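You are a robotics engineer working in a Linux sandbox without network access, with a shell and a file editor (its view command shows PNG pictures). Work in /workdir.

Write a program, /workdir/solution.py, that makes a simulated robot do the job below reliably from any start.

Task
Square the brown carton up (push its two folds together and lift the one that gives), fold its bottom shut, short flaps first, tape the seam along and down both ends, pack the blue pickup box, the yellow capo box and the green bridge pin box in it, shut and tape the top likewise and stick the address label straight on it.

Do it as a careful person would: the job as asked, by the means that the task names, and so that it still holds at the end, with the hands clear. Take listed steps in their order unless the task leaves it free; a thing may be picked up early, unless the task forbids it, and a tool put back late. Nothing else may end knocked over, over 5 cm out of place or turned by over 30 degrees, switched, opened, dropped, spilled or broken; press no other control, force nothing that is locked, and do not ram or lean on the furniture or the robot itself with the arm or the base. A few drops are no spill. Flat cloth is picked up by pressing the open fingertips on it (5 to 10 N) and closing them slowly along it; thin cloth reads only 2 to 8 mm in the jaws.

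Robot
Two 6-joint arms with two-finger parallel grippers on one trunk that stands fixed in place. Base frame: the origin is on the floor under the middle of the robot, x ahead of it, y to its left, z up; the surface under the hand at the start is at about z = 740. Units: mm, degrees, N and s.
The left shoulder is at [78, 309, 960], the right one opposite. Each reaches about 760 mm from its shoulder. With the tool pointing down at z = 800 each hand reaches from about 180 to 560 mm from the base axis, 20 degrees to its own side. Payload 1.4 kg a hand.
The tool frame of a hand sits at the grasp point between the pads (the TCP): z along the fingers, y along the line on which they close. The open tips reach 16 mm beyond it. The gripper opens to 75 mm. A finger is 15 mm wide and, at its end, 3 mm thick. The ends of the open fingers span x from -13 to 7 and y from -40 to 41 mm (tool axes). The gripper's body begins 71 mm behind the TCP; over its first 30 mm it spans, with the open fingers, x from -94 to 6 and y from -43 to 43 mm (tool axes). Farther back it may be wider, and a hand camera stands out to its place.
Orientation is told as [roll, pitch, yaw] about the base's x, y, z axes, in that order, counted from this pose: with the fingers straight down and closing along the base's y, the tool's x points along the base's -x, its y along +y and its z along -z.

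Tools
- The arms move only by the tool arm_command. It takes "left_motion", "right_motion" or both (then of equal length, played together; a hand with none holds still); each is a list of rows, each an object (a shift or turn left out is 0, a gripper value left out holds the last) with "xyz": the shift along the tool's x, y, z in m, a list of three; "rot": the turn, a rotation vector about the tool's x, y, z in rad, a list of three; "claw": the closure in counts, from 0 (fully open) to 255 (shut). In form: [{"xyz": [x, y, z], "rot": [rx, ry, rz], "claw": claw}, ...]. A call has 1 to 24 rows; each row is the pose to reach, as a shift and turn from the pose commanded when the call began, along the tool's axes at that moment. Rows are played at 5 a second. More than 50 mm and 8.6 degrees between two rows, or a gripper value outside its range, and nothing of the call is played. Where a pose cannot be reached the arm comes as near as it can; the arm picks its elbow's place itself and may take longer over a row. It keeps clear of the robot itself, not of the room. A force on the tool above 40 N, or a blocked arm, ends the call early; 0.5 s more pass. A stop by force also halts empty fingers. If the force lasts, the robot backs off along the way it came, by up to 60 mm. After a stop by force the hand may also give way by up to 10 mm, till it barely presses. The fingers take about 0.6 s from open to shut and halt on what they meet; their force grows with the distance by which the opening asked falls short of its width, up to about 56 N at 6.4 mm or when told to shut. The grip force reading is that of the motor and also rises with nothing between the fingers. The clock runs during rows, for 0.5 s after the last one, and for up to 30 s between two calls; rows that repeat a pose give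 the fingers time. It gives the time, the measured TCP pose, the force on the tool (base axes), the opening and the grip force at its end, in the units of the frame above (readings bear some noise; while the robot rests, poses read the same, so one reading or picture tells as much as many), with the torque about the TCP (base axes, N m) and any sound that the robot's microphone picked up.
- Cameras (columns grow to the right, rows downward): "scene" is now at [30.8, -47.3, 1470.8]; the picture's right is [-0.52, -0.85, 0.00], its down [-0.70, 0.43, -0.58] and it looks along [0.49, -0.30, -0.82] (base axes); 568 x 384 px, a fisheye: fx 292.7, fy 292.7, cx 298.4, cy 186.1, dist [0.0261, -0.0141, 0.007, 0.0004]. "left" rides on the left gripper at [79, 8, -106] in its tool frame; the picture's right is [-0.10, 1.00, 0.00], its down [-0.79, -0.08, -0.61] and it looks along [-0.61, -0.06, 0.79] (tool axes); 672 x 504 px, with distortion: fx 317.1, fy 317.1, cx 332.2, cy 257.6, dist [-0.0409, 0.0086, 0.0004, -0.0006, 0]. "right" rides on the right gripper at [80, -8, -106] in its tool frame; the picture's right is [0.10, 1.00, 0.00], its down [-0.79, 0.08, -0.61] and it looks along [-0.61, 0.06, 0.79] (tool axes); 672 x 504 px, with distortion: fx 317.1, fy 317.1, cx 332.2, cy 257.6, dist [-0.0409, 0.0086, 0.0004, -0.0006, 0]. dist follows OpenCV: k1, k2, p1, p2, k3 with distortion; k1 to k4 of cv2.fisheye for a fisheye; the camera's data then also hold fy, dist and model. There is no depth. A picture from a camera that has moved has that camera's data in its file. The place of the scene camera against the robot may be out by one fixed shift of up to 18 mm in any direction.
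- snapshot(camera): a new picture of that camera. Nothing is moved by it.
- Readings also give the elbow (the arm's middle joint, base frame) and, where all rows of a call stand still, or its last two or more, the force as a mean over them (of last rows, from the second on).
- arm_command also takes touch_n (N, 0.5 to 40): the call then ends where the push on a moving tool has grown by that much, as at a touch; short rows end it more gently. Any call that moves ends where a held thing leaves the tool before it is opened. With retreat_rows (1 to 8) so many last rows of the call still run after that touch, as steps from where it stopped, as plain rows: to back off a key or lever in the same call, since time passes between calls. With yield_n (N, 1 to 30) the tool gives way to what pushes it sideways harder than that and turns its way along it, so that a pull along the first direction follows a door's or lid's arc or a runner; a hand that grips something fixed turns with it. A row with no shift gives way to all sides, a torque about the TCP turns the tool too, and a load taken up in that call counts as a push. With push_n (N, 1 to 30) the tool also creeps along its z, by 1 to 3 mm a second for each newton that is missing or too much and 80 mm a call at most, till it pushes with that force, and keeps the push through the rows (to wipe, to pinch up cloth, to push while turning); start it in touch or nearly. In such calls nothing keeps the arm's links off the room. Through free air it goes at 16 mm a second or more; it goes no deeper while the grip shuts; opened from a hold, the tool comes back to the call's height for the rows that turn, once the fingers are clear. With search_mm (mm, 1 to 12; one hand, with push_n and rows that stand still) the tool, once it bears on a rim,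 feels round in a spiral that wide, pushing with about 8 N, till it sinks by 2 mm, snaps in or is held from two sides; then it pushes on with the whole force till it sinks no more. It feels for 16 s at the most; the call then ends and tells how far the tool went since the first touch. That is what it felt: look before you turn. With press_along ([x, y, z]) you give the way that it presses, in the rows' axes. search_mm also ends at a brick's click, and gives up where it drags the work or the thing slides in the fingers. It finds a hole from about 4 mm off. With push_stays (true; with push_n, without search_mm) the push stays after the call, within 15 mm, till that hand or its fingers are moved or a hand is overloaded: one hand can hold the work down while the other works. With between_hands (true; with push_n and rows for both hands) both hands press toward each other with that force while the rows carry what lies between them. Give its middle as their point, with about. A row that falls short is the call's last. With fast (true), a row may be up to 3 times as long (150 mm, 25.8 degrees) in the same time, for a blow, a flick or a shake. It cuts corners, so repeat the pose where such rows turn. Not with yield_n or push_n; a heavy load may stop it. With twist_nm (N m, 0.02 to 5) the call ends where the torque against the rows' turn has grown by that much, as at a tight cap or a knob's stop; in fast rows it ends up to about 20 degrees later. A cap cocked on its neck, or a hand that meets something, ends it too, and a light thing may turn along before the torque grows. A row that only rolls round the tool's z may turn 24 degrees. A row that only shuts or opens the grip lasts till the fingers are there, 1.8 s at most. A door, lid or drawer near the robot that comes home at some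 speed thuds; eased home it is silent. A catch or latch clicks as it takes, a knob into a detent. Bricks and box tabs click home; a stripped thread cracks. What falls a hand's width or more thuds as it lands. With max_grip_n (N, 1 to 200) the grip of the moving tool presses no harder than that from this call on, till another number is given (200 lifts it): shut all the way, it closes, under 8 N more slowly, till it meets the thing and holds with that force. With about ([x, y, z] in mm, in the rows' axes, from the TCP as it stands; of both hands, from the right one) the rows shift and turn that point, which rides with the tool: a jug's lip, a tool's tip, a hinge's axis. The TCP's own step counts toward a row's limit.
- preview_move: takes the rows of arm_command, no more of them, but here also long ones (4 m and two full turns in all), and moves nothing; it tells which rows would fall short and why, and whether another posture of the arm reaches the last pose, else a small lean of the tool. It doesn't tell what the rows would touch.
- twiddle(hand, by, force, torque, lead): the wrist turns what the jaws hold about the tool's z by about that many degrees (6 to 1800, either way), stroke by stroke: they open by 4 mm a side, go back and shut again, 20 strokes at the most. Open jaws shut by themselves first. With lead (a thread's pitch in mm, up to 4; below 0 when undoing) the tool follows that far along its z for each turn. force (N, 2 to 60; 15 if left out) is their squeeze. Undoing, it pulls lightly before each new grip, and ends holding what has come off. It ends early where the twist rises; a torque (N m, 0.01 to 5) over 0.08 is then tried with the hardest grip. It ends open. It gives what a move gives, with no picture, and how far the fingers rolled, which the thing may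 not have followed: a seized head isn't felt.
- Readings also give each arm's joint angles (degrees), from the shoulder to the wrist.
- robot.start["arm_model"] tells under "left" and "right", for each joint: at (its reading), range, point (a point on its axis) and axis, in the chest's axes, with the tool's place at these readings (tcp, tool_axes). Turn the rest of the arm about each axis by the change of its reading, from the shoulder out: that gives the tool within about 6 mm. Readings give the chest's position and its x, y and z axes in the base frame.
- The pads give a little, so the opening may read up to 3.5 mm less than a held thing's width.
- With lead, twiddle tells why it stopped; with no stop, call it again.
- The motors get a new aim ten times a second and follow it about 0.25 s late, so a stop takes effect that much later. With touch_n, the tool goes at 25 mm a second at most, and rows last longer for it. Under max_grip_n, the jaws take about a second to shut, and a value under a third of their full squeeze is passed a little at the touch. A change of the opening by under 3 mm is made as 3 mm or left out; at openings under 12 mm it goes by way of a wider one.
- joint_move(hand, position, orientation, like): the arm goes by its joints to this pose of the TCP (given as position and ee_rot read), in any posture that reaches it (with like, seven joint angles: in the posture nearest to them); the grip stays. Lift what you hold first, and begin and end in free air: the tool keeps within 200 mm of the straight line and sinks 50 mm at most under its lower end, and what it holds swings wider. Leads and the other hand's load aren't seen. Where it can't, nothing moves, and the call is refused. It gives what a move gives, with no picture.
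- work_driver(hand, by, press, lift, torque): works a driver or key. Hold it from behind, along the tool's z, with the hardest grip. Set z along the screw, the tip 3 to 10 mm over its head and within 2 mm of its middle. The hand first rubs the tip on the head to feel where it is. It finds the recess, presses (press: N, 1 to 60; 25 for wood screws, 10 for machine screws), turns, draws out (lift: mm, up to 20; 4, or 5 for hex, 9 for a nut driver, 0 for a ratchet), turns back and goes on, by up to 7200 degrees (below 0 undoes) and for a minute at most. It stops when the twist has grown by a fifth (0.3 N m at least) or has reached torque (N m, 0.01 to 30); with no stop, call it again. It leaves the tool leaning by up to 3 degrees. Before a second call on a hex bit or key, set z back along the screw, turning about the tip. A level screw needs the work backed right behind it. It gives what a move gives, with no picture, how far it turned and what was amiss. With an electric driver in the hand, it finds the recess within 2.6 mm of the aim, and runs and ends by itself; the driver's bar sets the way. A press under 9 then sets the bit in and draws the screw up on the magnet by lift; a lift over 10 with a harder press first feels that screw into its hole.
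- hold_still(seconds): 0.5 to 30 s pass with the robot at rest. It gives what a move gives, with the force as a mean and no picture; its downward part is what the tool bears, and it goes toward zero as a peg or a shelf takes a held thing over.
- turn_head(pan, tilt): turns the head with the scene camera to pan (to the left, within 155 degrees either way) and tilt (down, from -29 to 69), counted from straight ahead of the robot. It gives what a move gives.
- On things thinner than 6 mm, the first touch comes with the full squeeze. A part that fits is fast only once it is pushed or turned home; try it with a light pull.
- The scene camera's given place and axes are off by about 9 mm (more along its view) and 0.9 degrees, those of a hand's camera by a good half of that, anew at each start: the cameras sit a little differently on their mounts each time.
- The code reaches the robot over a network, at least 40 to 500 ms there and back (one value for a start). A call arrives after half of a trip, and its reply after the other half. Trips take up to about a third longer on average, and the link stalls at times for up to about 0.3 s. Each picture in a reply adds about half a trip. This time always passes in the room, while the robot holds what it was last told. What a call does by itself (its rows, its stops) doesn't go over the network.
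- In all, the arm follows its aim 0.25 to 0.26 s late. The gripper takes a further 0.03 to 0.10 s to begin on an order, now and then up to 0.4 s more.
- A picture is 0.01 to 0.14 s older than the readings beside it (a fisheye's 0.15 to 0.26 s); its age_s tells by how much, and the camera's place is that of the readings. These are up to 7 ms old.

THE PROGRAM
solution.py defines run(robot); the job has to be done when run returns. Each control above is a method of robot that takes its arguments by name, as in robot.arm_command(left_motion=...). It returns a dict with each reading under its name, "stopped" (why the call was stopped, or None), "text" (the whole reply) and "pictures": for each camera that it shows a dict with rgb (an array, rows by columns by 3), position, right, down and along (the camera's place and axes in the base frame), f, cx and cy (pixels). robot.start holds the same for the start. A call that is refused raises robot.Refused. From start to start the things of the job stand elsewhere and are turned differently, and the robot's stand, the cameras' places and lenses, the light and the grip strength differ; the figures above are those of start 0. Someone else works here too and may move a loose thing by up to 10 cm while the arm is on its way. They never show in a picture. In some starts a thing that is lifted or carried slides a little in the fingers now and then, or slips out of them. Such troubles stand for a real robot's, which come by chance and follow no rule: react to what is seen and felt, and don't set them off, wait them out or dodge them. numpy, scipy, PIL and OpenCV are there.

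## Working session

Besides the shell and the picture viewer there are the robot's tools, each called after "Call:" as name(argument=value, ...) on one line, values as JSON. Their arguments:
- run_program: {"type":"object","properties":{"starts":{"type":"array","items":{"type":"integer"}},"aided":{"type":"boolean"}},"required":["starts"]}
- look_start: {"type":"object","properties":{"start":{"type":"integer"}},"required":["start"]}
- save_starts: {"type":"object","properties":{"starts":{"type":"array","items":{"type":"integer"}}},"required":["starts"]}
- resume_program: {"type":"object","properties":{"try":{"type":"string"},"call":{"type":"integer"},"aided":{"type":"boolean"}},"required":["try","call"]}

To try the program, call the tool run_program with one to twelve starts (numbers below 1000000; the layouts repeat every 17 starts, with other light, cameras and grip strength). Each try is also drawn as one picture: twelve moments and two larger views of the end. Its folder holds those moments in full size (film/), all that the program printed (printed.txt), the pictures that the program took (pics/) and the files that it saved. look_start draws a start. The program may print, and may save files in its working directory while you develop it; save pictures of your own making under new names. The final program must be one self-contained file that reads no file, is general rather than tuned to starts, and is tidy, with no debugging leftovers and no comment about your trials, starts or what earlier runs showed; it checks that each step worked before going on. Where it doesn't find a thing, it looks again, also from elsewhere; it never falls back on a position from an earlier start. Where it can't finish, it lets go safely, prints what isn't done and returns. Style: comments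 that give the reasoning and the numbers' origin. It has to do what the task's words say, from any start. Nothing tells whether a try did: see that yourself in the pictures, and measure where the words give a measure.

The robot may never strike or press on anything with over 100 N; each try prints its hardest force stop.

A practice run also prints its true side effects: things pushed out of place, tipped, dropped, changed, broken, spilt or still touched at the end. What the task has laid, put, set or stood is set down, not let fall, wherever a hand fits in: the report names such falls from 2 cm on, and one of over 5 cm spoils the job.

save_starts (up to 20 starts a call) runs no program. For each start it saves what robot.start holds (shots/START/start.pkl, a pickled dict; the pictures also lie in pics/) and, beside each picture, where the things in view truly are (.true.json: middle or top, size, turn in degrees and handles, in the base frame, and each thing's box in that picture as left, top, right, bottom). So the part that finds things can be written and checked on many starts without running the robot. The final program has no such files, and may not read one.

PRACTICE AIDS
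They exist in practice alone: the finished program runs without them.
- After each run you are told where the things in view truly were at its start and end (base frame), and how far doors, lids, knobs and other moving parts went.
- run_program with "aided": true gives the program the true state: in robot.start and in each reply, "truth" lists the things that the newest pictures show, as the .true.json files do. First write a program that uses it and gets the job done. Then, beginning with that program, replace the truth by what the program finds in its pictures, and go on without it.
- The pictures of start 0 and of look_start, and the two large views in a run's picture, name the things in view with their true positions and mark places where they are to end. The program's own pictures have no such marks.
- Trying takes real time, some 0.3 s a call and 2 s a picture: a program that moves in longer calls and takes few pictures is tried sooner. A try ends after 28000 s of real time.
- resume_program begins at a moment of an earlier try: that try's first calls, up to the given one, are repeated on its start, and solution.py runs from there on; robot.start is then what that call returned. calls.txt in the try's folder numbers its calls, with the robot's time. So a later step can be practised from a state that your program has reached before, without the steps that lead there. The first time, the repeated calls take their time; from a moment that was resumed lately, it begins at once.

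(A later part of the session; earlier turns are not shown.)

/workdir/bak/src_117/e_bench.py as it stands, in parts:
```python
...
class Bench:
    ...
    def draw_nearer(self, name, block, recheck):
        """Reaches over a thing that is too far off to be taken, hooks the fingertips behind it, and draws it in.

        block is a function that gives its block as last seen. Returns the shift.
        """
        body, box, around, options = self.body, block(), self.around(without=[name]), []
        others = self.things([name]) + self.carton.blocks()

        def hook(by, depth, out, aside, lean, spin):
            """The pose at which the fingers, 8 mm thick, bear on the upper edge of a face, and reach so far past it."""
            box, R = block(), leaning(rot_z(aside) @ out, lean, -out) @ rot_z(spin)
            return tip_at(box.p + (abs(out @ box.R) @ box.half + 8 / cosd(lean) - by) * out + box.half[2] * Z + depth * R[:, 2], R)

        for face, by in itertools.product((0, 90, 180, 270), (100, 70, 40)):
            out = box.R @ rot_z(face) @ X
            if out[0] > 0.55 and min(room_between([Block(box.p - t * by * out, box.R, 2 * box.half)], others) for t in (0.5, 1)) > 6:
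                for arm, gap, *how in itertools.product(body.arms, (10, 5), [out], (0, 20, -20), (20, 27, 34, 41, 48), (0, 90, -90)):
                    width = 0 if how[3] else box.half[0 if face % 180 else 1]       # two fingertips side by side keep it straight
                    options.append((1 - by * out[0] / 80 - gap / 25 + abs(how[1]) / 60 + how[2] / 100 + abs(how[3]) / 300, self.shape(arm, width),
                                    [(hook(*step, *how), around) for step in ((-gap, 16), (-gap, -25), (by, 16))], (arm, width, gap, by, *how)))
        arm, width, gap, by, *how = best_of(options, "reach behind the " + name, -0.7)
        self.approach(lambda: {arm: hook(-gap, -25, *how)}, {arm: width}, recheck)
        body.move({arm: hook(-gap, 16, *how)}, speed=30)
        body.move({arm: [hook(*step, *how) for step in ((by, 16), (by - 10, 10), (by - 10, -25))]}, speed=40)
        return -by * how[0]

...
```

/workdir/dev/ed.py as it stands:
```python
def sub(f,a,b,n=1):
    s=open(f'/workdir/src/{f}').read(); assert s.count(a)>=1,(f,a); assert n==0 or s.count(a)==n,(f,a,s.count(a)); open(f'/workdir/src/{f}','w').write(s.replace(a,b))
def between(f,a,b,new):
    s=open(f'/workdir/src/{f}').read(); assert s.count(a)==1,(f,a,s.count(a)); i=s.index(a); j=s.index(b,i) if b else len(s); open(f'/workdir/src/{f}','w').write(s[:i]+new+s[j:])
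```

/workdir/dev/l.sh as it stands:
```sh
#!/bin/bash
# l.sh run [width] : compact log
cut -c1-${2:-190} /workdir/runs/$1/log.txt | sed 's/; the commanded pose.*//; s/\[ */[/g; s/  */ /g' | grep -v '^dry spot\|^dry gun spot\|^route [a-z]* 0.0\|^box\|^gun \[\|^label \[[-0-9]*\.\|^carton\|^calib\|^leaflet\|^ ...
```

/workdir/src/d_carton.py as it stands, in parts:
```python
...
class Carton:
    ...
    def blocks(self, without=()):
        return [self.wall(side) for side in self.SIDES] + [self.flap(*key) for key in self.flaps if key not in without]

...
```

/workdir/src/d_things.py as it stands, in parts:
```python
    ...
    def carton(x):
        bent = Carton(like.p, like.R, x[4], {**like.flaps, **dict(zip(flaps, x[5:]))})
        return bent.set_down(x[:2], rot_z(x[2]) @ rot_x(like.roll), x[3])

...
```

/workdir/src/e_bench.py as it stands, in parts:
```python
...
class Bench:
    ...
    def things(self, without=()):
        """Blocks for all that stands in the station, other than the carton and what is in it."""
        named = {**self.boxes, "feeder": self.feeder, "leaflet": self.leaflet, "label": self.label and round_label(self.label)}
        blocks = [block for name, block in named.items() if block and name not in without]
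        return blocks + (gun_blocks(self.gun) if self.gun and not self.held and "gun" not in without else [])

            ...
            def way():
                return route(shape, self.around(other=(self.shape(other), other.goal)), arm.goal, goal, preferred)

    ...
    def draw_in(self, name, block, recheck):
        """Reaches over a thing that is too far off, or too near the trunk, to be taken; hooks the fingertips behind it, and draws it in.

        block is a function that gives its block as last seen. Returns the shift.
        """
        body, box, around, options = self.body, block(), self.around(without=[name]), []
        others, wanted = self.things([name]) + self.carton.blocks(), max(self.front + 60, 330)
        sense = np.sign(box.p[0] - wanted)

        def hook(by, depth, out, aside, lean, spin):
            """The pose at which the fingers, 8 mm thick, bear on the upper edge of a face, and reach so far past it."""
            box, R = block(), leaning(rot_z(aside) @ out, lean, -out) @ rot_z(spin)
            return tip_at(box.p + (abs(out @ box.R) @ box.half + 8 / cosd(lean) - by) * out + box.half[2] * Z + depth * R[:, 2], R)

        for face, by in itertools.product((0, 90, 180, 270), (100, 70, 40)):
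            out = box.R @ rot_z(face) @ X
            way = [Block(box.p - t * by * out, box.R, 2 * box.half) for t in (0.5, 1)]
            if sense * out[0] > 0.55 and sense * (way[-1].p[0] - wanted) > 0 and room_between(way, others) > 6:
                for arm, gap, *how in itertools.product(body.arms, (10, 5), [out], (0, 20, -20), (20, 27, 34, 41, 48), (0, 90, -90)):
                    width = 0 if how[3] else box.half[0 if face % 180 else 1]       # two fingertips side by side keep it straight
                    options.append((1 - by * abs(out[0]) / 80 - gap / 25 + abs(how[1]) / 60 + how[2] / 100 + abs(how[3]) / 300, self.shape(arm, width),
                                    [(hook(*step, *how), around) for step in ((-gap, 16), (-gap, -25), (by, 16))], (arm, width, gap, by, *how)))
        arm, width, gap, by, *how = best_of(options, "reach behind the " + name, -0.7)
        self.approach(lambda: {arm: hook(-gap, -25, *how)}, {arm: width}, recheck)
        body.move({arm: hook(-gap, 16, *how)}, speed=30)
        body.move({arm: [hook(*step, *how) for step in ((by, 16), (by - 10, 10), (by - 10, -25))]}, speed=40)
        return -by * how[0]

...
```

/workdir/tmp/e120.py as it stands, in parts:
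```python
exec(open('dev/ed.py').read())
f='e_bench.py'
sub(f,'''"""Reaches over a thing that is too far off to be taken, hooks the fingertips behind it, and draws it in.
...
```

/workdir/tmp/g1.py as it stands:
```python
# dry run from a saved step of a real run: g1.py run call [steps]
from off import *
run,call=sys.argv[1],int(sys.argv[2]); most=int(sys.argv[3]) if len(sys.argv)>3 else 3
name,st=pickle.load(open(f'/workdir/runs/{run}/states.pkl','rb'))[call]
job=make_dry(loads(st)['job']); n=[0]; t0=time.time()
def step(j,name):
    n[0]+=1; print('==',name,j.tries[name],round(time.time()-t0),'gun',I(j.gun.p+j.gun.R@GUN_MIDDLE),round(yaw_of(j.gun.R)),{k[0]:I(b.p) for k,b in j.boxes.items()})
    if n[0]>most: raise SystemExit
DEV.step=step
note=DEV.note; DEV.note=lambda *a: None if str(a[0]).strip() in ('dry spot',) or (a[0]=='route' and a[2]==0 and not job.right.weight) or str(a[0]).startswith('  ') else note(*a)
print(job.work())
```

```bash
cd /workdir; cat > tmp/e121.py <<'EOF'
exec(open('dev/ed.py').read())
f='e_bench.py'
sub(f,'''"""Reaches over a thing that is too far off, or too near the trunk, to be taken; hooks the fingertips behind it, and draws it in.
''','''"""Reaches over a thing that is too far off to be taken, hooks the fingertips behind it, and draws it in.
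''')
sub(f,'''        others, wanted = self.things([name]) + self.carton.blocks(), max(self.front + 60, 330)
        sense = np.sign(box.p[0] - wanted)
''','''        others, nearest = self.things([name]) + self.carton.blocks(), max(self.front + 60, 330)
''')
sub(f,'''            if sense * out[0] > 0.55 and sense * (way[-1].p[0] - wanted) > 0 and''','''            if out[0] > 0.55 and way[-1].p[0] > nearest and''')
sub(f,'by * abs(out[0]) / 80','by * out[0] / 80')
EOF
python3 tmp/e121.py; export OMP_NUM_THREADS=1 OPENBLAS_NUM_THREADS=1; for c in 99 133 222; do dev/py tmp/g1.py 117_start120 $c 3 2>&1 | grep -E "^==|stand|slide|TROUBLE" | cut -c1-160; echo; done; for c in 424 436 446; do dev/py tmp/g1.py 117_start125 $c 3 2>&1 | grep -E "^==|grasps|choose|TROUBLE" | cut -c1-160; echo; done; dev/l.sh 117_start123 170 | grep -B12 -A8 TROUBLE; dev/l.sh 117_start126 170 | grep -B5 -A6 TROUBLE | tail -50
```

```text
== turn the carton from 0 to 270 degrees 1 1 gun [371 -610 769] 12 {'b': '[213 57 759]', 'y': '[298 56 754]', 'g': '[401 87 752]'}
choose stand the carton up 1.0 [22, -20] 
choose slide the carton 0.11 [26, 15, 1, 0] station 8/9 room 27 q[31 65 52 46 69 39] gap -3 to 8 [487 57 810] by [-36 33 -62 0]
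choose slide the carton 1.0 [40, 0, 1, 0] 
== turn the carton from 0 to 270 degrees 2 3 gun [371 -610 769] 12 {'b': '[213 57 759]', 'y': '[298 56 754]', 'g': '[401 87 752]'}
choose stand the carton up 1.0 [22, -20] 
== fold the right bottom flap 1 5 gun [371 -610 769] 12 {'b': '[213 57 759]', 'y': '[298 56 754]', 'g': '[401 87 752]'}
== fold the left bottom flap 1 7 gun [371 -610 769] 12 {'b': '[213 57 759]', 'y': '[298 56 754]', 'g': '[401 87 752]'}

== turn the carton from 0 to 270 degrees 3 1 gun [371 -609 770] 12 {'b': '[213 57 759]', 'y': '[298 55 755]', 'g': '[401 86 752]'}
choose stand the carton up 1.0 [22, -20] 
choose slide the carton -0.28 [32, 30, 1, 45] station 2/9 room 51 q[35 55 71 26 73 16] gap -5 to 8 [487 57 811] by [7 33 -62 0]
choose slide the carton 1.0 [50, 0, 1, 0] 
== turn the carton from 0 to 270 degrees 4 3 gun [371 -609 770] 12 {'b': '[213 57 759]', 'y': '[298 55 755]', 'g': '[401 86 752]'}
choose stand the carton up 1.0 [22, -20] 
== fold the right bottom flap 1 5 gun [371 -609 770] 12 {'b': '[213 57 759]', 'y': '[298 55 755]', 'g': '[401 86 752]'}
== fold the left bottom flap 1 7 gun [371 -609 770] 12 {'b': '[213 57 759]', 'y': '[298 55 755]', 'g': '[401 86 752]'}

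== turn the carton from 0 to 270 degrees 5 1 gun [371 -610 769] 11 {'b': '[213 57 759]', 'y': '[298 56 755]', 'g': '[401 86 752]'}
choose stand the carton up 0.66 [22, -20] 
choose slide the carton -1.36 [32, 15, 1, 0] station 8/9 room 9 q[30 74 36 54 61 29] gap -12 to 8 [487 57 811] by [7 33 -62 0]
choose stand the carton up 0.66 [22, -20] 
choose slide the carton -1.81 [26, 15, 1, 0] station 8/9 room 12 q[28 71 40 57 66 26] gap -14 to 8 [487 57 811] by [7 26 -45 0]
choose stand the carton up 0.66 [22, -20] 
choose slide the carton -1.36 [32, 15, 1, 0] station 8/9 room 34 q[29 64 56 39 63 39] gap -12 to 8 [487 57 811] by [7 33 -62 0]
choose stand the carton up 0.66 [22, -20] 
choose slide the carton 1.0 [40, 30, 1, 0] 
choose slide the carton 0.95 [32, 0, 1, 0] 
== turn the carton from 0 to 270 degrees 6 6 gun [371 -610 769] 11 {'b': '[213 57 759]', 'y': '[298 56 755]', 'g': '[401 86 752]'}
choose stand the carton up 0.66 [22, -20] 
== fold the right bottom flap 1 9 gun [371 -610 769] 11 {'b': '[213 57 759]', 'y': '[298 56 755]', 'g': '[401 86 752]'}
== fold the left bottom flap 1 11 gun [371 -610 769] 11 {'b': '[213 57 759]', 'y': '[298 56 755]', 'g': '[401 86 752]'}

== pack the blue pickup box 2 0 gun [440 -545 773] 20 {'b': '[312 214 757]', 'y': '[549 181 753]', 'g': '[413 72 753]'}
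grasps [(0.1, 'left', (-10, 0, 180)), (0.2, 'left', (-20, 0, 180))]
choose move the blue pickup box 1.0 [] 
== pack the blue pickup box 3 1 gun [440 -545 773] 20 {'y': '[549 181 753]', 'g': '[413 72 753]', 'b': '[333 -10 758]'}
choose pack the blue pickup box 0.1 [3, 1, 0] station 0/4 room 34 q[4 31 112 31 88 84] gap -3 to 10 [437 -335 878] by [-82 33 -82 14]
== make room 1 2 gun [440 -545 773] 20 {'y': '[549 181 753]', 'g': '[413 72 753]'}
== pack the yellow capo box 1 2 gun [440 -545 773] 20 {'y': '[549 181 753]', 'g': '[413 72 753]'}

== pack the blue pickup box 3 0 gun [443 -546 770] 20 {'b': '[287 230 759]', 'y': '[548 181 754]', 'g': '[414 72 753]'}
grasps [(0.1, 'left', (-10, 0, 180)), (0.2, 'left', (20, 0, 180))]
choose move the blue pickup box 1.0 [] 
== pack the blue pickup box 4 1 gun [443 -546 770] 20 {'y': '[548 181 754]', 'g': '[414 72 753]', 'b': '[333 -10 758]'}
choose pack the blue pickup box 0.07 [3, -1, 0] station 0/4 room 38 q[20 31 110 32 89 -80] gap -3 to 14 [402 -113 878] by [-82 33 -82 14]
== make room 1 2 gun [443 -546 770] 20 {'y': '[548 181 754]', 'g': '[414 72 753]'}
== pack the yellow capo box 1 2 gun [443 -546 770] 20 {'y': '[548 181 754]', 'g': '[414 72 753]'}

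== pack the blue pickup box 4 0 gun [443 -546 770] 20 {'b': '[263 243 759]', 'y': '[549 181 753]', 'g': '[413 72 753]'}
grasps [(0.2, 'left', (20, 0, 180)), (0.3, 'left', (30, 0, 180))]
choose move the blue pickup box 1.0 [] 
== pack the blue pickup box 5 1 gun [443 -546 770] 20 {'y': '[549 181 753]', 'g': '[413 72 753]', 'b': '[333 -10 758]'}
choose pack the blue pickup box 0.05 [3, 1, 0] station 2/4 room 38 q[20 25 106 44 89 -80] gap -3 to 12 [346 -239 882] by [7 62 -62 0]
== make room 1 2 gun [443 -546 770] 20 {'y': '[549 181 753]', 'g': '[413 72 753]'}
== pack the yellow capo box 1 2 gun [443 -546 770] 20 {'y': '[549 181 753]', 'g': '[413 72 753]'}

326 TEXT ['the left forearm leant on something, up to 7 N']
 326 roll [147 46 0 6] err [-11 -3 10] w 21.8 L [0 1 -6] 11
 held [0.2 -0.4 -0.4 0. ] 0.85
328 TEXT ['the left forearm leant on something, up to 6 N']
329 TEXT ['the left forearm leant on something, up to 8 N']
330 TEXT ['the left forearm leant on something, up to 11 N']
331 TEXT ['the left forearm leant on something, up to 10 N', 'heard: snap']
 333 roll [147 46 2] err [-4 -4 -9] w 21.8 L [4 3 -6] 12
 334 roll [147 46 2] err [-4 -4 -8] w 21.8 L [3 3 -6] 12
 335 roll [147 46 2] err [-4 -4 -9] w 21.8 L [3 3 -6] 12
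 336 roll [147 46 2] err [-5 -3 -8] w 21.8 L [3 3 -6] 12
 337 roll [147 46 2] err [-4 -4 -10] w 21.8 L [3 3 -6] 12
337 TROUBLE the roller does not find the carton
 held [0.2 -0.5 0. 1.5] 0.67
 held [-1. 0.3 1.5 1.5] 0.6
 354 in hand back centre [0 5 -3] handle [0 7 -5] tilt 1 0 w 21.8
 370 watch [441 -180 865] y-43 r270 sq88 FB87 RB92 BB87 LB92 | err [1 -1 -1] [0 0 0] sq0 
== 370 place the carton to tape the bottom #1 (713 s)
 375 close [444 -180 864] y-43 r270 sq87 FB88 RB92 BB86 LB92 | err [5 -1 -2] [0 0 0] sq-1 
 386 watch [406 -199 866] y-65 r270 sq87 FB79 RB92 BB88 LB92 | err [3 -1 0] [0 0 0] sq-0 TRUE FB90
== 386 tape the bottom #2 (746 s)
 612 close [433 -223 796] y-82 r90 sq88 FB90 FT-3 RB90 BB90 LB90 | err [2 -1 3] [0 0 0] sq1 
 612 yellow capo box err [1 1 2] in carton [-6 -35 -18] yaw 0 tilt 0 age 0
 617 watch [432 -221 795] y-82 r90 sq87 FB90 FT-4 RB90 BB90 LB90 | err [1 0 2] [0 0 0] sq0 
== 617 pack the green bridge pin box #1 (971 s)
grasps [(np.float64(2.0), 'right', (-40, -16, 0)), (np.float64(2.47), 'right', (-40, -16, -26))]
622 TROUBLE the green bridge pin box is not where it was
 639 watch [432 -221 794] y-82 r90 sq87 FB90 FT-4 RB90 BB90 BT3 LB90 | err [1 1 2] [0 0 1] sq0 
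== 639 pack the green bridge pin box #2 (1004 s)
grasps [(np.float64(0.13), 'left', (10, 0, 0)), (np.float64(0.35), 'left', (-30, 0, 180))]
dry left (-30, 0, 180) [396.1 -6. 766.9]
 642 green bridge pin box err [0 -4 1]
seize green bridge pin box 40.6 29.1
--
== 659 pack the green bridge pin box #3 (1025 s)
 663 green bridge pin box err [-1 1 2]
seize green bridge pin box 40.6 29.0
670 STOP stopped in row 7 (right hand): the held thing left the tool
670 TEXT ['heard: thud']
670 TROUBLE stopped in row 7 (right hand): the held thing left the tool
 688 watch [432 -221 794] y-82 r90 sq88 FB90 FT-4 RB90 BB90 BT3 LB90 | err [1 1 2] [0 0 0] sq0 
== 688 pack the green bridge pin box #4 (1055 s)
grasps [(0.2, 'right', (20, 0, 0)), (0.3, 'right', (30, 0, 0))]
dry right (20, 0, 0) [398.3 -7.3 768. ]
 692 green bridge pin box err [-1 2 1]
seize green bridge pin box 40.6 28.9
--
 896 gun gun err [-1 -3 6]
seize gun 21.8 51.9
 908 in hand taken centre [3 0 -6] handle [2 0 -6] tilt 0 0 w 21.8
ways up 30 [0.3]
910 STOP stopped in row 24 (right hand): the held thing left the tool
910 TROUBLE stopped in row 24 (right hand): the held thing left the tool
 927 watch [476 -183 793] y-56 r90 sq88 FB90 FT42 RB90 RT89 BB90 BT41 LB90 LT88 | err [1 0 0] [0 0 0] sq0 
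== 927 move the gun for the top #1 (1376 s)
choose move the gun NONE
 930 gun gun err [4 -1 3]
 940 watch [477 -182 793] y-55 r90 sq88 FB90 FT42 RB90 RT89 BB90 BT41 LB90 LT88 | err [1 0 0] [0 0 0] sq0 
== 940 move the gun for the top #2 (1395 s)
```

```bash
cd /workdir; dev/l.sh 117_start123 170 | sed -n '/tape the bottom #1/,/turn the carton from 270/p' | grep -v "^ held" | head -90; grep -n "choose" runs/117_start123/log.txt | sed -n 1,200p | grep -i -E "tape|brace|gun" | cut -c1-200; sed -n '/    def recheck_hold/,$p' src/g_tape.py
```

```text
== 264 tape the bottom #1 (535 s)
 268 gun gun err [2 -3 3]
seize gun 21.8 53.6
 273 in hand taken centre [1 2 -2] handle [2 3 -3] tilt 0 0 w 21.8
ways up 38 [0.1]
 280 in hand upright centre [2 -3 2] handle [1 -2 2] tilt 91 91 w 21.8
 283 close [422 -194 866] y-59 r270 sq88 FB42 RB86 BB41 LB88 | err [2 -1 0] [0 0 0] sq0 
 294 shut l err [-5 -1 -4] F [1 -1 -12]
 299 roll [-182 -5 2] err [2 0 -1] w 21.8 L [-5 -1 -4] 0
 300 roll [-144 -5 6] err [4 -3 -3] w 21.8 L [-5 -2 -4] 2
 301 roll [-104 0 0 12] err [-1 1 3] w 21.8 L [-5 -2 -4] 2
 306 roll [-104 0 2] err [-1 -1 0] w 21.8 L [-5 -2 -4] 3
 307 roll [-10 0 7] err [-12 0 -1] w 21.8 L [-5 -2 -4] 5
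 312 roll [104 35 7] err [-10 -6 -1] w 21.8 L [-2 -3 -1] 11
 313 roll [104 46 0 5] err [-2 -1 0] w 21.8 L [-2 -3 -1] 11
 315 roll [104 46 2] err [0 0 -1] w 21.8 L [-2 -3 -1] 11
 323 roll [147 46 0 6] err [3 7 13] w 21.8 L [-2 0 -6] 11
324 TEXT ['the left forearm leant on something, up to 5 N']
 324 roll [147 46 0 6] err [-2 2 11] w 21.8 L [-2 0 -6] 11
325 TEXT ['the left forearm leant on something, up to 6 N']
 325 roll [147 46 0 6] err [-6 0 10] w 21.8 L [-1 1 -6] 11
326 TEXT ['the left forearm leant on something, up to 7 N']
 326 roll [147 46 0 6] err [-11 -3 10] w 21.8 L [0 1 -6] 11
328 TEXT ['the left forearm leant on something, up to 6 N']
329 TEXT ['the left forearm leant on something, up to 8 N']
330 TEXT ['the left forearm leant on something, up to 11 N']
331 TEXT ['the left forearm leant on something, up to 10 N', 'heard: snap']
 333 roll [147 46 2] err [-4 -4 -9] w 21.8 L [4 3 -6] 12
 334 roll [147 46 2] err [-4 -4 -8] w 21.8 L [3 3 -6] 12
 335 roll [147 46 2] err [-4 -4 -9] w 21.8 L [3 3 -6] 12
 336 roll [147 46 2] err [-5 -3 -8] w 21.8 L [3 3 -6] 12
 337 roll [147 46 2] err [-4 -4 -10] w 21.8 L [3 3 -6] 12
337 TROUBLE the roller does not find the carton
 354 in hand back centre [0 5 -3] handle [0 7 -5] tilt 1 0 w 21.8
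 370 watch [441 -180 865] y-43 r270 sq88 FB87 RB92 BB87 LB92 | err [1 -1 -1] [0 0 0] sq0 
== 370 place the carton to tape the bottom #1 (713 s)
 375 close [444 -180 864] y-43 r270 sq87 FB88 RB92 BB86 LB92 | err [5 -1 -2] [0 0 0] sq-1 
 386 watch [406 -199 866] y-65 r270 sq87 FB79 RB92 BB88 LB92 | err [3 -1 0] [0 0 0] sq-0 TRUE FB90
== 386 tape the bottom #2 (746 s)
 390 gun gun err [3 -2 2]
seize gun 21.8 54.0
 401 in hand taken centre [-1 3 -2] handle [0 4 -1] tilt 0 0 w 21.8
ways up 52 [0.1]
 407 in hand upright centre [1 -4 0] handle [1 -3 1] tilt 91 91 w 21.8
 410 close [404 -196 867] y-65 r270 sq86 FB78 RB92 BB86 LB92 | err [1 1 1] [0 0 0] sq-1 TRUE FB90
 421 shut l err [-11 13 -5] F [2 -3 -15]
 426 roll [-182 -5 2] err [-2 0 1] w 21.8 L [-11 13 -5] 12
 427 roll [-144 -5 6] err [3 -4 -3] w 21.8 L [-11 12 -5] 14
 428 roll [-104 0 0 12] err [1 0 1] w 21.8 L [-11 13 -5] 14
 432 roll [-104 0 2] err [1 0 -1] w 21.8 L [-11 13 -5] 15
 433 roll [-10 0 7] err [-9 -2 -1] w 21.8 L [-11 13 -5] 17
 438 roll [104 35 7] err [-9 -4 -1] w 21.8 L [-1 -1 0] 23
 439 roll [104 46 0 5] err [-1 -1 -2] w 21.8 L [-1 -1 -1] 23
 443 roll [104 46 2] err [1 1 0] w 21.8 L [-1 -1 -1] 23
 448 roll [147 46 0 6] err [1 3 5] w 21.8 L [-2 -1 -6] 23
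 449 roll [147 46 0 6] err [-5 -1 4] w 21.8 L [-1 0 -6] 23
452 TEXT ['the left forearm leant on something, up to 5 N']
453 TEXT ['the left forearm leant on something, up to 5 N']
454 TEXT ['the left forearm leant on something, up to 6 N']
455 TEXT ['the left forearm leant on something, up to 6 N']
456 TEXT ['the left forearm leant on something, up to 6 N']
 456 roll [147 46 2] err [-4 -3 -9] w 21.8 L [-2 0 -7] 23
 457 roll [147 46 2] err [-2 -2 -10] w 21.8 L [-2 0 -7] 23
 458 roll [187 46 5] err [-15 -7 -5] w 21.8 L [-2 1 -7] 23
459 TEXT ['heard: snap']
 459 roll [187 33 5] err [-16 -12 -7] w 21.8 L [-2 1 -7] 24
 460 roll [187 44 0 8] err [9 -1 -14] w 21.8 L [-2 1 -7] 24
 471 in hand back centre [1 6 -3] handle [1 7 -4] tilt 1 1 w 21.8
 482 watch [430 -197 865] y-52 r270 sq88 FB64 RB92 BB84 LB92 | err [1 0 -1] [0 0 0] sq0 TRUE FB90 BB90
 tape 0 0
 tape 42 41
 tape 6 0
tape [1.0, 0.98, 0.0] [True, True, False] Counter({'rip': 22, 'snap': 2})
 488 watch [430 -198 865] y-51 r270 sq88 FB64 RB92 BB84 LB88 | err [2 0 -1] [0 0 0] sq0 TRUE FB90 BB90
== 488 move the gun for the bottom #2 (941 s)
 491 gun gun err [0 -2 1]
seize gun 21.8 54.0
 503 watch [429 -197 865] y-51 r270 sq88 FB65 RB80 BB84 LB88 | err [1 0 -1] [0 0 0] sq1 TRUE FB90 RB90 BB90
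== 503 tape the bottom #3 (972 s)
 507 gun gun err [2 -2 2]
seize gun 21.8 53.9
 512 in hand taken centre [1 2 -3] handle [2 3 -3] tilt 0 0 w 21.8
ways up 15 [0.3]
 519 in hand upright centre [1 -3 1] handle [1 -2 2] tilt 91 90 w 21.8
 522 close [429 -198 867] y-51 r270 sq88 FB65 RB79 BB86 LB88 | err [1 0 1] [0 0 0] sq0 TRUE FB90
 533 shut l err [-13 12 -5] F [3 -3 -14]
 540 roll [-182 -5 2] err [-4 0 1] w 21.8 L [-13 12 -5] 24
 541 roll [-182 -5 2] err [0 -1 3] w 21.8 L [-13 12 -5] 24
 542 roll [-144 -5 6] err [3 -1 -4] w 21.8 L [-13 12 -5] 26
 543 roll [-104 0 0 12] err [-4 1 4] w 21.8 L [-13 11 -5] 26
30:choose move the gun 1.0 [np.False_, -230, 0, -24, 0] 
266:choose brace 1.0 (50, 66, 62, -40, -135)
355:choose brace 1.0 (95, 66, 75, -40, -135)
435:choose move the gun 1.0 [np.False_, -185, 0, -24, 0] 
453:choose brace 1.0 (50, 58, 54, -40, -45)
837:choose brace 1.0 (85, 66, 54, -40, -90)
921:choose move the gun 1.0 [np.False_, -260, 0, -12, 0] 
    def recheck_hold(self, strict=True):
        """Follows the gun as it slides in the jaws. Beyond 3 cm its roll leaves the picture, and it has to be taken anew."""
        held = find_gun_in_hand(self.body.look("right"), self.right.pose, self.held)
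        self.hold_gun(held or self.held)
        if strict and (not held or np.linalg.norm(held.p + held.R @ HANDLE) > 30):
            raise Trouble("the gun has slipped in the jaws")

    def take_gun(self):
        body, arm = self.body, self.right
        self.approach(lambda: {arm: self.at_handle(self.gun, 70)}, {arm: 60}, self.recheck_gun)
        body.move({arm: self.at_handle(self.gun)}, speed=50)
        body.settle(arm, within=2)
        self.seize(arm, "gun", 16, 27, max_grip_n=200)
        self.hold_gun(gun_in_tool(SLANT))
        DEV.in_hand(self, 'taken')  #dev
        body.move({arm: [self.at_handle(self.gun, up) for up in (0, 80)]}, speed=60)

    def ways_up(self, last):
        """Ways to stand the gun up, the most careful one first.

        It is turned round level before its handle rises, and kept low and over the station: should it
        slip, it then falls on its plate, and on nothing else.
        """
        arm, held, ways = self.right, self.held, []
        start, end = (Pose(pose.p + pose.R @ held.p, pose.R @ held.R) for pose in (arm.goal, last))
        yaw, heading = yaw_of(start.R), 180 + wrap(atan2d(end.R[1, 2], end.R[0, 2]) - 180)
        yaw, rise = heading - (heading - yaw + 60) % 360 + 60, turn_of(rot_z(-heading) @ end.R)
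        for late, *bulge in itertools.product((0.55, 0.35, 0.1), (0, -45, -90, -135), (60, 30, 0, -40), (0, 45, 100)):
            stops, harm = [], 1.5 * (0.55 - late) + bulge[2] / 150
            for t in np.arange(1, 8) / 8:
                level, up = rot_z(yaw + t * (heading - yaw)), max(0, t - late) / (1 - late)
                R = level @ turn(up * rise)
                roller = (1 - t) * (start.p + start.R @ GUN_MIDDLE) + t * (end.p + end.R @ GUN_MIDDLE) - R @ GUN_MIDDLE
                roller = np.r_[roller[:2], (1 - up) * start.p[2] + up * end.p[2]] + np.sqrt(4 * t * (1 - t)) * np.array(bulge)
                stops.append(wielding(held, roller, R))
                harm += (max(0, self.border - STATION - (roller + level @ [-295, 32, 0])[1]) / 300 +
                         max(0, self.front + 60 - (roller + level @ GUN_MIDDLE)[0]) / 100)
            if min(map(arm.room, stops)) > 4:
                ways.append((harm, stops))
        DEV.note('ways up', len(ways), np.round(sorted(w[0] for w in ways)[:1], 2))  #dev
        return [stops for _, stops in sorted(ways, key=lambda way: way[0])]

    def put_gun_down(self):
        body, arm = self.body, self.right
        self.recheck_hold(strict=False)
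        # If it has slid in the jaws, the wrist may not get it quite back to where it lay.
        slid = (self.held.p @ self.held.R + HANDLE)[0] * self.gun.R[:, 0]
        self.gun = max((self.gun.shifted(t * slid) for t in (0, 0.5, 1)),
                       key=lambda gun: min(2, *(arm.room(wielding(self.held, gun.p + up * Z, gun.R)) for up in (0, 70))))
        self.travel({arm: wielding(self.held, self.gun.p + 70 * Z, self.gun.R)}, exact=False)
        self.recheck_hold(strict=False)
        grasp = wielding(self.held, self.gun.p, self.gun.R)
        body.move({arm: grasp.shifted(40 * Z)}, speed=60)
        body.settle(arm, within=2)
        DEV.in_hand(self, 'back')  #dev
        body.move({arm: [grasp.shifted(8 * Z)]}, speed=50)
        body.move({arm: [grasp, grasp.pushing(-arm.weight * Z, grasp.p + grasp.R @ arm.weight_at)]}, speed=15)
        arm.load, arm.weight, self.held = None, 0.0, None
        body.move({arm: grasp})
        body.grip({arm: 55})
        body.move({arm: grasp.shifted(70 * Z)}, speed=80)

    def taping(self, carton, things):
        """The ease of the hardest part of a strip, and how the left hand steadies the carton for its last leg."""
        held, carton = gun_in_tool(SLANT), shut(carton)
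        gun, hand, free = Shape(self.right, 22, gun_balls(held)), Shape(self.left, 0), Obstacles(things)
        way = [rolling(carton, held, *step) for step in (
            (TOP, LAST_LEAN, 0), (WALL, LAST_LEAN, 6), (FOOT + 5, LAST_LEAN, 5), (FOOT + 5, 33, 5), (FOOT + 5, 44, 0, 8),
            (-FOOT, -5, 0, 50), (-FOOT, -5, 6), (-TOP, 0, 7), (TOP, 35, 7))]
        way = [pose.pushing(GUN_WEIGHT * Z, pose.p + pose.R @ (held.p + held.R @ GUN_MIDDLE)) for pose in way]
        own = ease(gun, [(pose, free) for pose in way], -1)
        if own <= -1:
            return own, None
        behind = Obstacles(things + carton.blocks(), (Shape(self.right, 22, gun_balls(held) + [0, 0, 0, 5]), *way[:3]))      # the gun sways
        found, how = easiest([(((how[0] - 50) / 90) ** 2 + how[1] / 200 + how[2] / 100 + abs(how[3] + 30) / 300 + abs(how[4]) / 600, hand,
                               [(fingertips(carton, *how[:2], above, force, *how[2:]), behind) for above, force in ((0, 13), (30, 0))], how)
                              for how in itertools.product((50, 85, 95), (45, 58, 66), (46, 54, 62, 75), (-40, -55, -70), (0, -45, -90, -135))])
        return min(own, found), how

    def spot_for_tape(self, carton, without=()):
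        def hardship(there):
            key = (*np.round(there.middle / [1, 1, 30]), round(yaw_of(there.R)))
            if key not in self.eases:
                self.eases[key] = self.taping(there, [self.leaflet])[0]
            return 1.5 * max(0, 0.8 - self.eases[key])
        return self.spot(carton, *FOR_TAPE, hardship, without)

    def hold_shut(self):
        """Presses both long flaps down with the left hand, a fingertip on each; the jaws close as they sink.

        The leaning hand would slide back along the seam; a seventh of the force, pushed along it, stops that.
        """
        body, arm = self.body, self.left

        def straddle(above, force, lean):
            return fingertips(self.carton, 60, 0, above, force, lean, 0, 0).pushing(-force / 7 * self.carton.way)

        shape, free = self.shape(arm, 40), self.around(shut(self.carton))
        beside = self.around(shut(self.carton), other=(self.shape(self.right), rolling(self.carton, self.held, -10, 0, 7)))
        lean = best_of([(lean / 100, shape, [(straddle(70, 0, lean), free), (straddle(0, 14, lean), beside)], lean)
                        for lean in (34, 38, 42, 46, 52, 60)], "hold the flaps shut", -1.5)
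        self.approach(lambda: {arm: straddle(75, 0, lean)}, {arm: OPEN})
        for above, force, width in ((42, 0, OPEN), (25, 5, 62), (13, 8, 44), (3, 12, 28), (0, 14, 18)):
            body.move({arm: straddle(above, force, lean)}, speed=30, widths={arm: width})
        DEV.watched(self, 'shut', arm)  #dev
        if abs(arm.pose.p[2] - arm.goal.p[2]) > 18:
            raise Trouble("the long flaps don't go down together")
        self.expected, self.carton = self.carton, shut(self.carton)

    def lay_strip(self, brace):
        """Lays one strip: up the right end, along the seam and down the left end.

        The tape sticks under 4 N or more. On an edge that push would throw the soft arm off its way,
        so the roller goes round the edges just clear of them. Tells for each part if the tape was heard to come off the roll.
        """
        body, left, right = self.body, self.left, self.right
        aside, marks = Pose([330, 380, 1080], rpy(0, -30, 10)), [len(body.heard)]

        def gun(*step):
            return rolling(self.carton, self.held, *step)

        def roll(*steps, speed=30):
            """Goes through (s, lean, force, gap) steps; the left hand bears a third of the push against an end."""
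            paths = {right: right.line([gun(*step) for step in steps], speed)}
            against = [hold.pushing(-row.force * [1, 1, 0] / 3) for row in paths[right]]
            if hold.force.any() and any(np.linalg.norm(pose.force - left.goal.force) > 0.9 for pose in against):
                paths[left] = against
            body.play(paths)
            DEV.rolled(self, steps[-1])  #dev

        def beyond(s):
            """How far the roller is from where it should be."""
            return right.pose.p + right.pose.R @ self.held.p - on_seam(self.carton, s)[0]

        def feel(s, lean):
            """Rests the roller on a face, too lightly to stick, and so learns where that face is."""
            self.recheck_hold()
            body.settle(right)
            for _ in range(5):
                roll((s, lean, 0), (s, lean, 2), speed=15)
                press = on_seam(self.carton, s)[1]
                farther = beyond(s) @ press
                self.carton = self.carton.moved(self.carton.middle + farther * press, self.carton.R)
                if abs(farther) < 3:
                    return
            raise Trouble("the roller does not find the carton")

        def round_edge(first, last):
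            """Goes from one (s, lean, gap) to the other."""
            roll((*first[:2], 0, 0), *[(s, lean, 0, gap) for s, lean, gap in np.linspace(first, last, 5)])

        def let_go():
            body.move({left: [Pose(left.pose.p, left.goal.R), Pose(left.pose.p + 45 * unit(Z - left.goal.R[:, 2]), left.goal.R)]}, speed=60)

        self.travel({right: gun(-FOOT, -5, 0, 50)}, exact=False, preferred=self.ways_up(gun(-FOOT, -5, 0, 50)))
        self.recheck_hold()
        DEV.in_hand(self, 'upright')  #dev
        self.hold_shut()
        hold = left.goal
        body.move({right: gun(-FOOT, -5, 0, 10)}, speed=60)
        feel(-FOOT, -5)
        roll((-FOOT, -5, 6), (-WALL, -5, 6))
        round_edge((-WALL, -5, 6), (-TOP, 0, 12))     # at this end the flaps may gape a little
        marks.append(len(body.heard))
        feel(-TOP, 0)
        roll((-TOP, 0, 7), (-10, 0, 7))
        # Half of the strip holds the flaps. The left hand makes room, and comes back behind the gun.
        let_go()
        self.travel({left: aside}, {left: 0}, exact=False)
        hold = left.goal
        self.recheck_hold()
        roll((TOP, 35, 7))
        marks.append(len(body.heard))
        roll((TOP, 35, 2), (TOP, LAST_LEAN, 0, 5))
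        feel(TOP, LAST_LEAN)
        self.travel({left: fingertips(self.carton, *brace[:2], 30, 0, *brace[2:])})
        body.move({left: [fingertips(self.carton, *brace[:2], 0, force, *brace[2:]) for force in (0, 14)]}, speed=25)
        hold = left.goal
        round_edge((TOP, LAST_LEAN, 6), (WALL + 3, LAST_LEAN, 6))
        for _ in range(3):
            if beyond(WALL + 3)[2] > 4.5:       # it rests on the edge: the carton has crept along with it
                self.carton = self.carton.moved(self.carton.middle + 6 * self.carton.way, self.carton.R)
                roll((WALL - 6, LAST_LEAN, 0, 6), (WALL + 3, LAST_LEAN, 0, 6))
        feel(WALL + 3, LAST_LEAN)
        roll((WALL + 3, LAST_LEAN, 5), (FOOT + 5, LAST_LEAN, 5))
        roll((FOOT + 5, 33, 5))
        roll((FOOT + 5, 44, 0), (FOOT + 5, 44, 0, 8))
        let_go()
        self.travel({left: aside}, exact=False)
        body.move({right: gun(FOOT, 30, 0, 35).shifted(90 * Z)}, speed=80)
        self.expected = None
        return ["rip" in body.heard[first:last] for first, last in zip(marks, [*marks[1:], None])]

    def tape(self):
        found, brace = self.taping(self.carton, self.things(["gun"]))
        DEV.note('choose brace', round(found, 2), brace)  #dev
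        if found < -1:
            raise Unreachable("no way to tape the carton")
        self.take_gun()
        heard = self.lay_strip(brace)
        self.put_gun_down()
        views, carton = self.watch(), self.carton
        end = carton.middle - LONG / 2 * carton.way
        views += self.look_from(self.right, [end - far * carton.way + [back, 0, up] for far, back, up in
                                             ((230, -40, 150), (200, -100, 160), (180, -160, 170), (160, -200, 200))], end)
        shares = [sound if share is None else share for share, sound in zip(tape_shown(views, shut(carton), self.things()), heard)]
        DEV.note('tape', np.round(shares, 2).tolist(), heard, collections.Counter(self.body.heard))  #dev
        if min(shares) > 0.7 and min(carton.flaps[side, carton.upper_end] for side in ("front", "back")) > 58:     # a loose one is at 45
            self.taped.add(carton.upper_end)
            self.carton = shut(carton)
```

```bash
cd /workdir; cat tmp/brace.py; python3 tmp/brace.py 117; python3 tmp/brace.py 112;  grep -c leant runs/11[27]*/log.txt | paste -s; sed -n 1,84p src/g_tape.py; cat src/d_gun.py; dev/l.sh 117_start123 170 | sed -n '/tape the bottom #3/,/turn the carton from 270/p' | grep -v "^ held" | tail -22
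```

```text
import glob,re,sys
rows=[]
for f in sorted(sum((glob.glob(f'/workdir/runs/{r}_*/log.txt') for r in sys.argv[1:]),[])):
    cur=None; last=None; step=''
    for l in open(f):
        if ' watch ' in l: last=l.split('watch ')[1].split(' r')[0]
        if l.startswith('=='): cur=None; step=l
        if l.startswith('choose brace'):
            cur=[f.split('/')[-2],step.split()[4],last,float(l.split()[2]),l.split(None,3)[3].strip(),0,'',''] ; rows.append(cur)
        m=re.search(r'(\w+ \w+) leant on something, up to (\d+)',l)
        if m and cur: cur[5]=max(cur[5],int(m[2])); cur[6]=m[1]
        elif m: print('other lean',f.split('/')[-2],step.strip(),m[0])
        if cur and 'roll [187 46 5]' in l: cur[7]=l.split('err ')[1].split(' w')[0]
rows.sort(key=lambda r:r[3])
for r in rows:
    if r[3]<0.3 or r[5]: print(*r)
print(len(rows), sum(r[3]>=0.3 for r in rows))
import collections; print(collections.Counter(r[4] for r in rows).most_common(8))
117_start123 bottom [422 -194 866] y-59 1.0 (50, 66, 62, -40, -135) 11 left forearm 
117_start123 bottom [406 -199 866] y-65 1.0 (95, 66, 75, -40, -135) 6 left forearm [-15 -7 -5]
16 16
[('(85, 66, 54, -40, -90)', 4), ('(95, 66, 75, -40, -135)', 2), ('(50, 58, 62, -40, -45)', 2), ('(50, 66, 62, -40, -135)', 2), ('(85, 66, 62, -40, -45)', 2), ('(50, 66, 62, -40, -90)', 1), ('(85, 66, 62, -40, -135)', 1), ('(50, 66, 62, -40, -45)', 1)]
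112_start92 bottom [468 -177 866] y-59 -0.31 (85, 66, 75, -40, -90) 14 left forearm [-28 -27 -25]
16 15
[('(85, 58, 54, -40, -90)', 5), ('(85, 66, 62, -40, -90)', 3), ('(85, 66, 75, -40, -90)', 1), ('(85, 66, 54, -40, -45)', 1), ('(50, 45, 54, -40, -45)', 1), ('(85, 45, 54, -40, -45)', 1), ('(85, 66, 46, -40, -45)', 1), ('(85, 66, 54, -40, -90)', 1)]
runs/112_start109/log.txt:0	runs/112_start112/log.txt:0	runs/112_start82/log.txt:0	runs/112_start84/log.txt:0	runs/112_start85/log.txt:0	runs/112_start89/log.txt:0	runs/112_start92/log.txt:10	runs/112_start95/log.txt:0	runs/117_start113/log.txt:0	runs/117_start117/log.txt:0	runs/117_start118/log.txt:0	runs/117_start120/log.txt:0	runs/117_start123/log.txt:12	runs/117_start125/log.txt:0	runs/117_start126/log.txt:0	runs/117_start129/log.txt:0


# ------------------------------------------------------------------ taping

# Places on a strip, in mm from the middle of the seam: just short of the carton's edge, just round it, and the end.
TOP = LONG / 2 + CARD - 10
WALL = TOP + 10 + np.pi / 2 * ROLLER + 12
FOOT = WALL - 12 + LEG
LAST_LEAN = 46      # of the gun on its way down; below 41 degrees the blade bears on the wall, and cuts


def shut(carton):
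    return carton.bent({(side, carton.upper_end): 90 for side in Carton.SIDES})


def fingertips(carton, s, w, above, force, lean, heading, roll):
    """The left hand's pose with its fingertips on the shut face, s mm along the seam and w mm behind it."""
    way = carton.way
    toward, tip = -rot_z(heading) @ way, carton.middle + s * way + w * np.cross(way, Z) + (FACE + above) * Z
    return touching(tip, -Z, leaning(toward, lean, -toward) @ rot_z(roll)).pushing(-force * Z, tip)


def shifted_gun(gun, by, degrees):
    """The gun, shifted, and turned about its middle, as it lies flat there."""
    R = rot_z(yaw_of(gun.R) + degrees)
    return Pose((gun.p + by + (gun.R - R) @ GUN_MIDDLE) * [1, 1, 0] + (TABLE + 28) * Z, R)


def propped(gun):
    return gun.R[2, 2] < cosd(5)


def gun_offset(gun, goal):
    return (goal.p - gun.p + (goal.R - gun.R) @ GUN_MIDDLE) * [1, 1, 0], wrap(yaw_of(goal.R) - yaw_of(gun.R))


def gun_apart(gun, goal):
    """How far the gun is from the goal, in mm; a degree counts as two."""
    shift, degrees = gun_offset(gun, goal)
    return max(np.linalg.norm(shift), 2 * abs(degrees))


def tape_shown(views, carton, others):
    """Which share of its right leg, of the seam and of its left leg shows tape; None for a part that is hidden.

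    The tape has the hue of the bare card beside it, but twice its saturation; at 70 degrees from
    straight on, 1.25 times, and beyond that its sheen hides it.
    """
    shares = []
    for first, last in ((-WALL - 20, -WALL + 7), (-TOP, TOP + 1), (WALL - 6, WALL + 21)):
        roller, press = np.array([on_seam(carton, s) for s in np.arange(first, last, 5)]).transpose(1, 0, 2)
        spots = (roller + (ROLLER - 1) * press)[:, None] + np.array([-12, 0, 12, -50, 50])[:, None] * np.cross(carton.way, Z)
        shown, taped = np.zeros((2, len(spots)), bool)
        for view in views:
            seen, saturation = view.sees(spots, carton.blocks() + others), sample(view.colours[1].astype(np.float32), view.pixels(spots))
            if seen[:, 3:].sum() > 3:
                taped |= seen[:, :3].all(1) & (saturation[:, :3].mean(1) > 1.14 * np.median(saturation[:, 3:][seen[:, 3:]]))
                shown |= taped | seen[:, :3].all(1) & (unit(spots.mean((0, 1)) - view.p) @ press[0] > cosd(68))
        shares.append(taped[shown].mean() if shown.sum() > 2 else None)
        DEV.note('      tape', shown.sum(), taped.sum())  #dev
    return shares


class Taper(Folder):
    """The steps with the tape gun."""

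    def recheck_gun(self, views):
        gun = find_gun(views, self.carton.blocks(), self.gun)
        if not gun or np.linalg.norm(gun_offset(self.gun, gun)[0]) > 20:
            raise Trouble("the gun is not where it was")
        self.gun = gun
        DEV.watched(self, 'gun')  #dev

    def at_handle(self, gun, up=0.0):
        """The right hand's pose for taking the gun, with the camera toward its head: only so can the wrist stand it up."""
        return wielding(gun_in_tool(SLANT), gun.p + up * Z, gun.R)

    def gun_room(self, gun, farther=0):
        """The room that the arm's joints have for taking the gun, also if it lies so much farther off."""
        out = unit((gun.p + gun.R @ HANDLE - self.right.base) * [1, 1, 0])
        return min(self.right.room(self.at_handle(gun, up).shifted(by * out)) for up in (0, 80) for by in {0, farther})

    def gun_roll(self):
        """A block round the roll, with one face toward the right arm."""


# ---------------------------------------------------------------- the tape gun
# Its axes: the origin in the middle of the roller, x from the handle toward the head, y toward the
# blade, z along the roller to the open side, which is up where it lies.

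ROLLER = 12.0
ROLL, ROLL_RADIUS = np.array([-102.5, 60.3, 0]), 52.5
HANDLE = np.array([-182.0, 32, -5])
SLANT = 10.0
GUN_WEIGHT, GUN_MIDDLE = 4.2, np.array([-120.0, 45, 0])
GUN_BALLS = np.array([[*ROLL[:2] + 28 * np.array([cosd(a), sind(a)]), 0, 28] for a in range(0, 360, 45)] +
                     [[-x, 32, 0, 15] for x in (160, 190, 250, 285)] + [[-45, 22, z, 14] for z in (-16, 14)] +
                     [[0, 0, z, 9] for z in (-18, 16)])


def gun_in_tool(slant):
    """The gun's pose in the frame of the tool that holds it, the camera toward its head."""
    R = (rot_z(180) @ rpy(0, slant, 0)).T
    return Pose(-R @ HANDLE, R)


def wielding(held, roller, R):
    """The tool's pose for a pose of the gun."""
    tool = R @ held.R.T
    return Pose(roller - tool @ held.p, tool)


def gun_axes(way, lean):
    """The gun upright on its way, the blade behind, the handle leaning ahead."""
    x, y = -sind(lean) * way - cosd(lean) * Z, -cosd(lean) * way + sind(lean) * Z
    return np.column_stack([x, y, np.cross(x, y)])


def on_seam(carton, s):
    """The roller's middle, and the way that it presses, s mm along the tape from the middle of the seam."""
    way = carton.way
    flat, arc = LONG / 2 + CARD, np.pi / 2 * ROLLER
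    bend = np.sign(s) * np.clip(90 * (abs(s) - flat) / arc, 0, 90)
    out = cosd(bend) * Z + sind(bend) * way
    return carton.middle + np.clip(s, -flat, flat) * way + (FACE - max(0, abs(s) - flat - arc)) * Z + ROLLER * out, -out


def rolling(carton, held, s, lean, force, gap=0.0):
    """The right hand's pose with the roller s mm along the tape."""
    roller, press = on_seam(carton, s)
    return wielding(held, roller - gap * press, gun_axes(carton.way, lean)).pushing(force * press, roller)


def gun_balls(held):
    return np.column_stack([held.p + GUN_BALLS[:, :3] @ held.R.T, GUN_BALLS[:, 3]])


def gun_blocks(gun):
    """Blocks round the handle, the roll and the head of the lying gun."""
    return [Block(gun.p + gun.R @ [x, y, 1], gun.R @ rot_z(angle), size) for x, y, angle, size in (
        (-231, 32, 0, [126, 30, 40]), (-111, 65, 0, [88, 88, 58]), (-41, 15, -25, [115, 40, 58]))]
 541 roll [-182 -5 2] err [0 -1 3] w 21.8 L [-13 12 -5] 24
 542 roll [-144 -5 6] err [3 -1 -4] w 21.8 L [-13 12 -5] 26
 543 roll [-104 0 0 12] err [-4 1 4] w 21.8 L [-13 11 -5] 26
 550 roll [-104 0 2] err [0 -1 -1] w 21.8 L [-13 11 -5] 27
 551 roll [-10 0 7] err [-12 1 0] w 21.8 L [-13 11 -5] 29
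 556 roll [104 35 7] err [-6 -2 -1] w 21.8 L [-2 -1 0] 35
 557 roll [104 46 0 5] err [1 0 -1] w 21.8 L [-2 -1 -1] 35
 559 roll [104 46 2] err [1 2 -1] w 21.8 L [-2 -1 -1] 35
 567 roll [147 46 0 6] err [0 1 1] w 21.8 L [-1 0 -6] 35
 571 roll [147 46 2] err [1 0 2] w 21.8 L [-1 0 -6] 36
 572 roll [187 46 5] err [-2 3 6] w 21.8 L [-2 0 -5] 37
573 TEXT ['heard: snap']
 573 roll [187 33 5] err [0 6 8] w 21.8 L [-2 0 -5] 38
 574 roll [187 44 0 8] err [1 -1 -3] w 21.8 L [-2 0 -6] 38
 587 in hand back centre [-1 5 -3] handle [-1 7 -4] tilt 0 0 w 21.8
 598 watch [433 -198 865] y-51 r270 sq88 FB64 RB92 BB85 LB87 | err [1 0 -1] [0 0 0] sq0 TRUE FB90
 tape 0 0
 tape 42 42
 tape 6 6
tape [1.0, 1.0, 1.0] [True, True, True] Counter({'rip': 35, 'snap': 3})
 604 watch [433 -200 866] y-51 r270 sq87 FB90 RB90 BB90 LB90 | err [2 -2 0] [0 0 0] sq-1 
== 604 turn the carton from 270 to 90 degrees #1 (1140 s)
```

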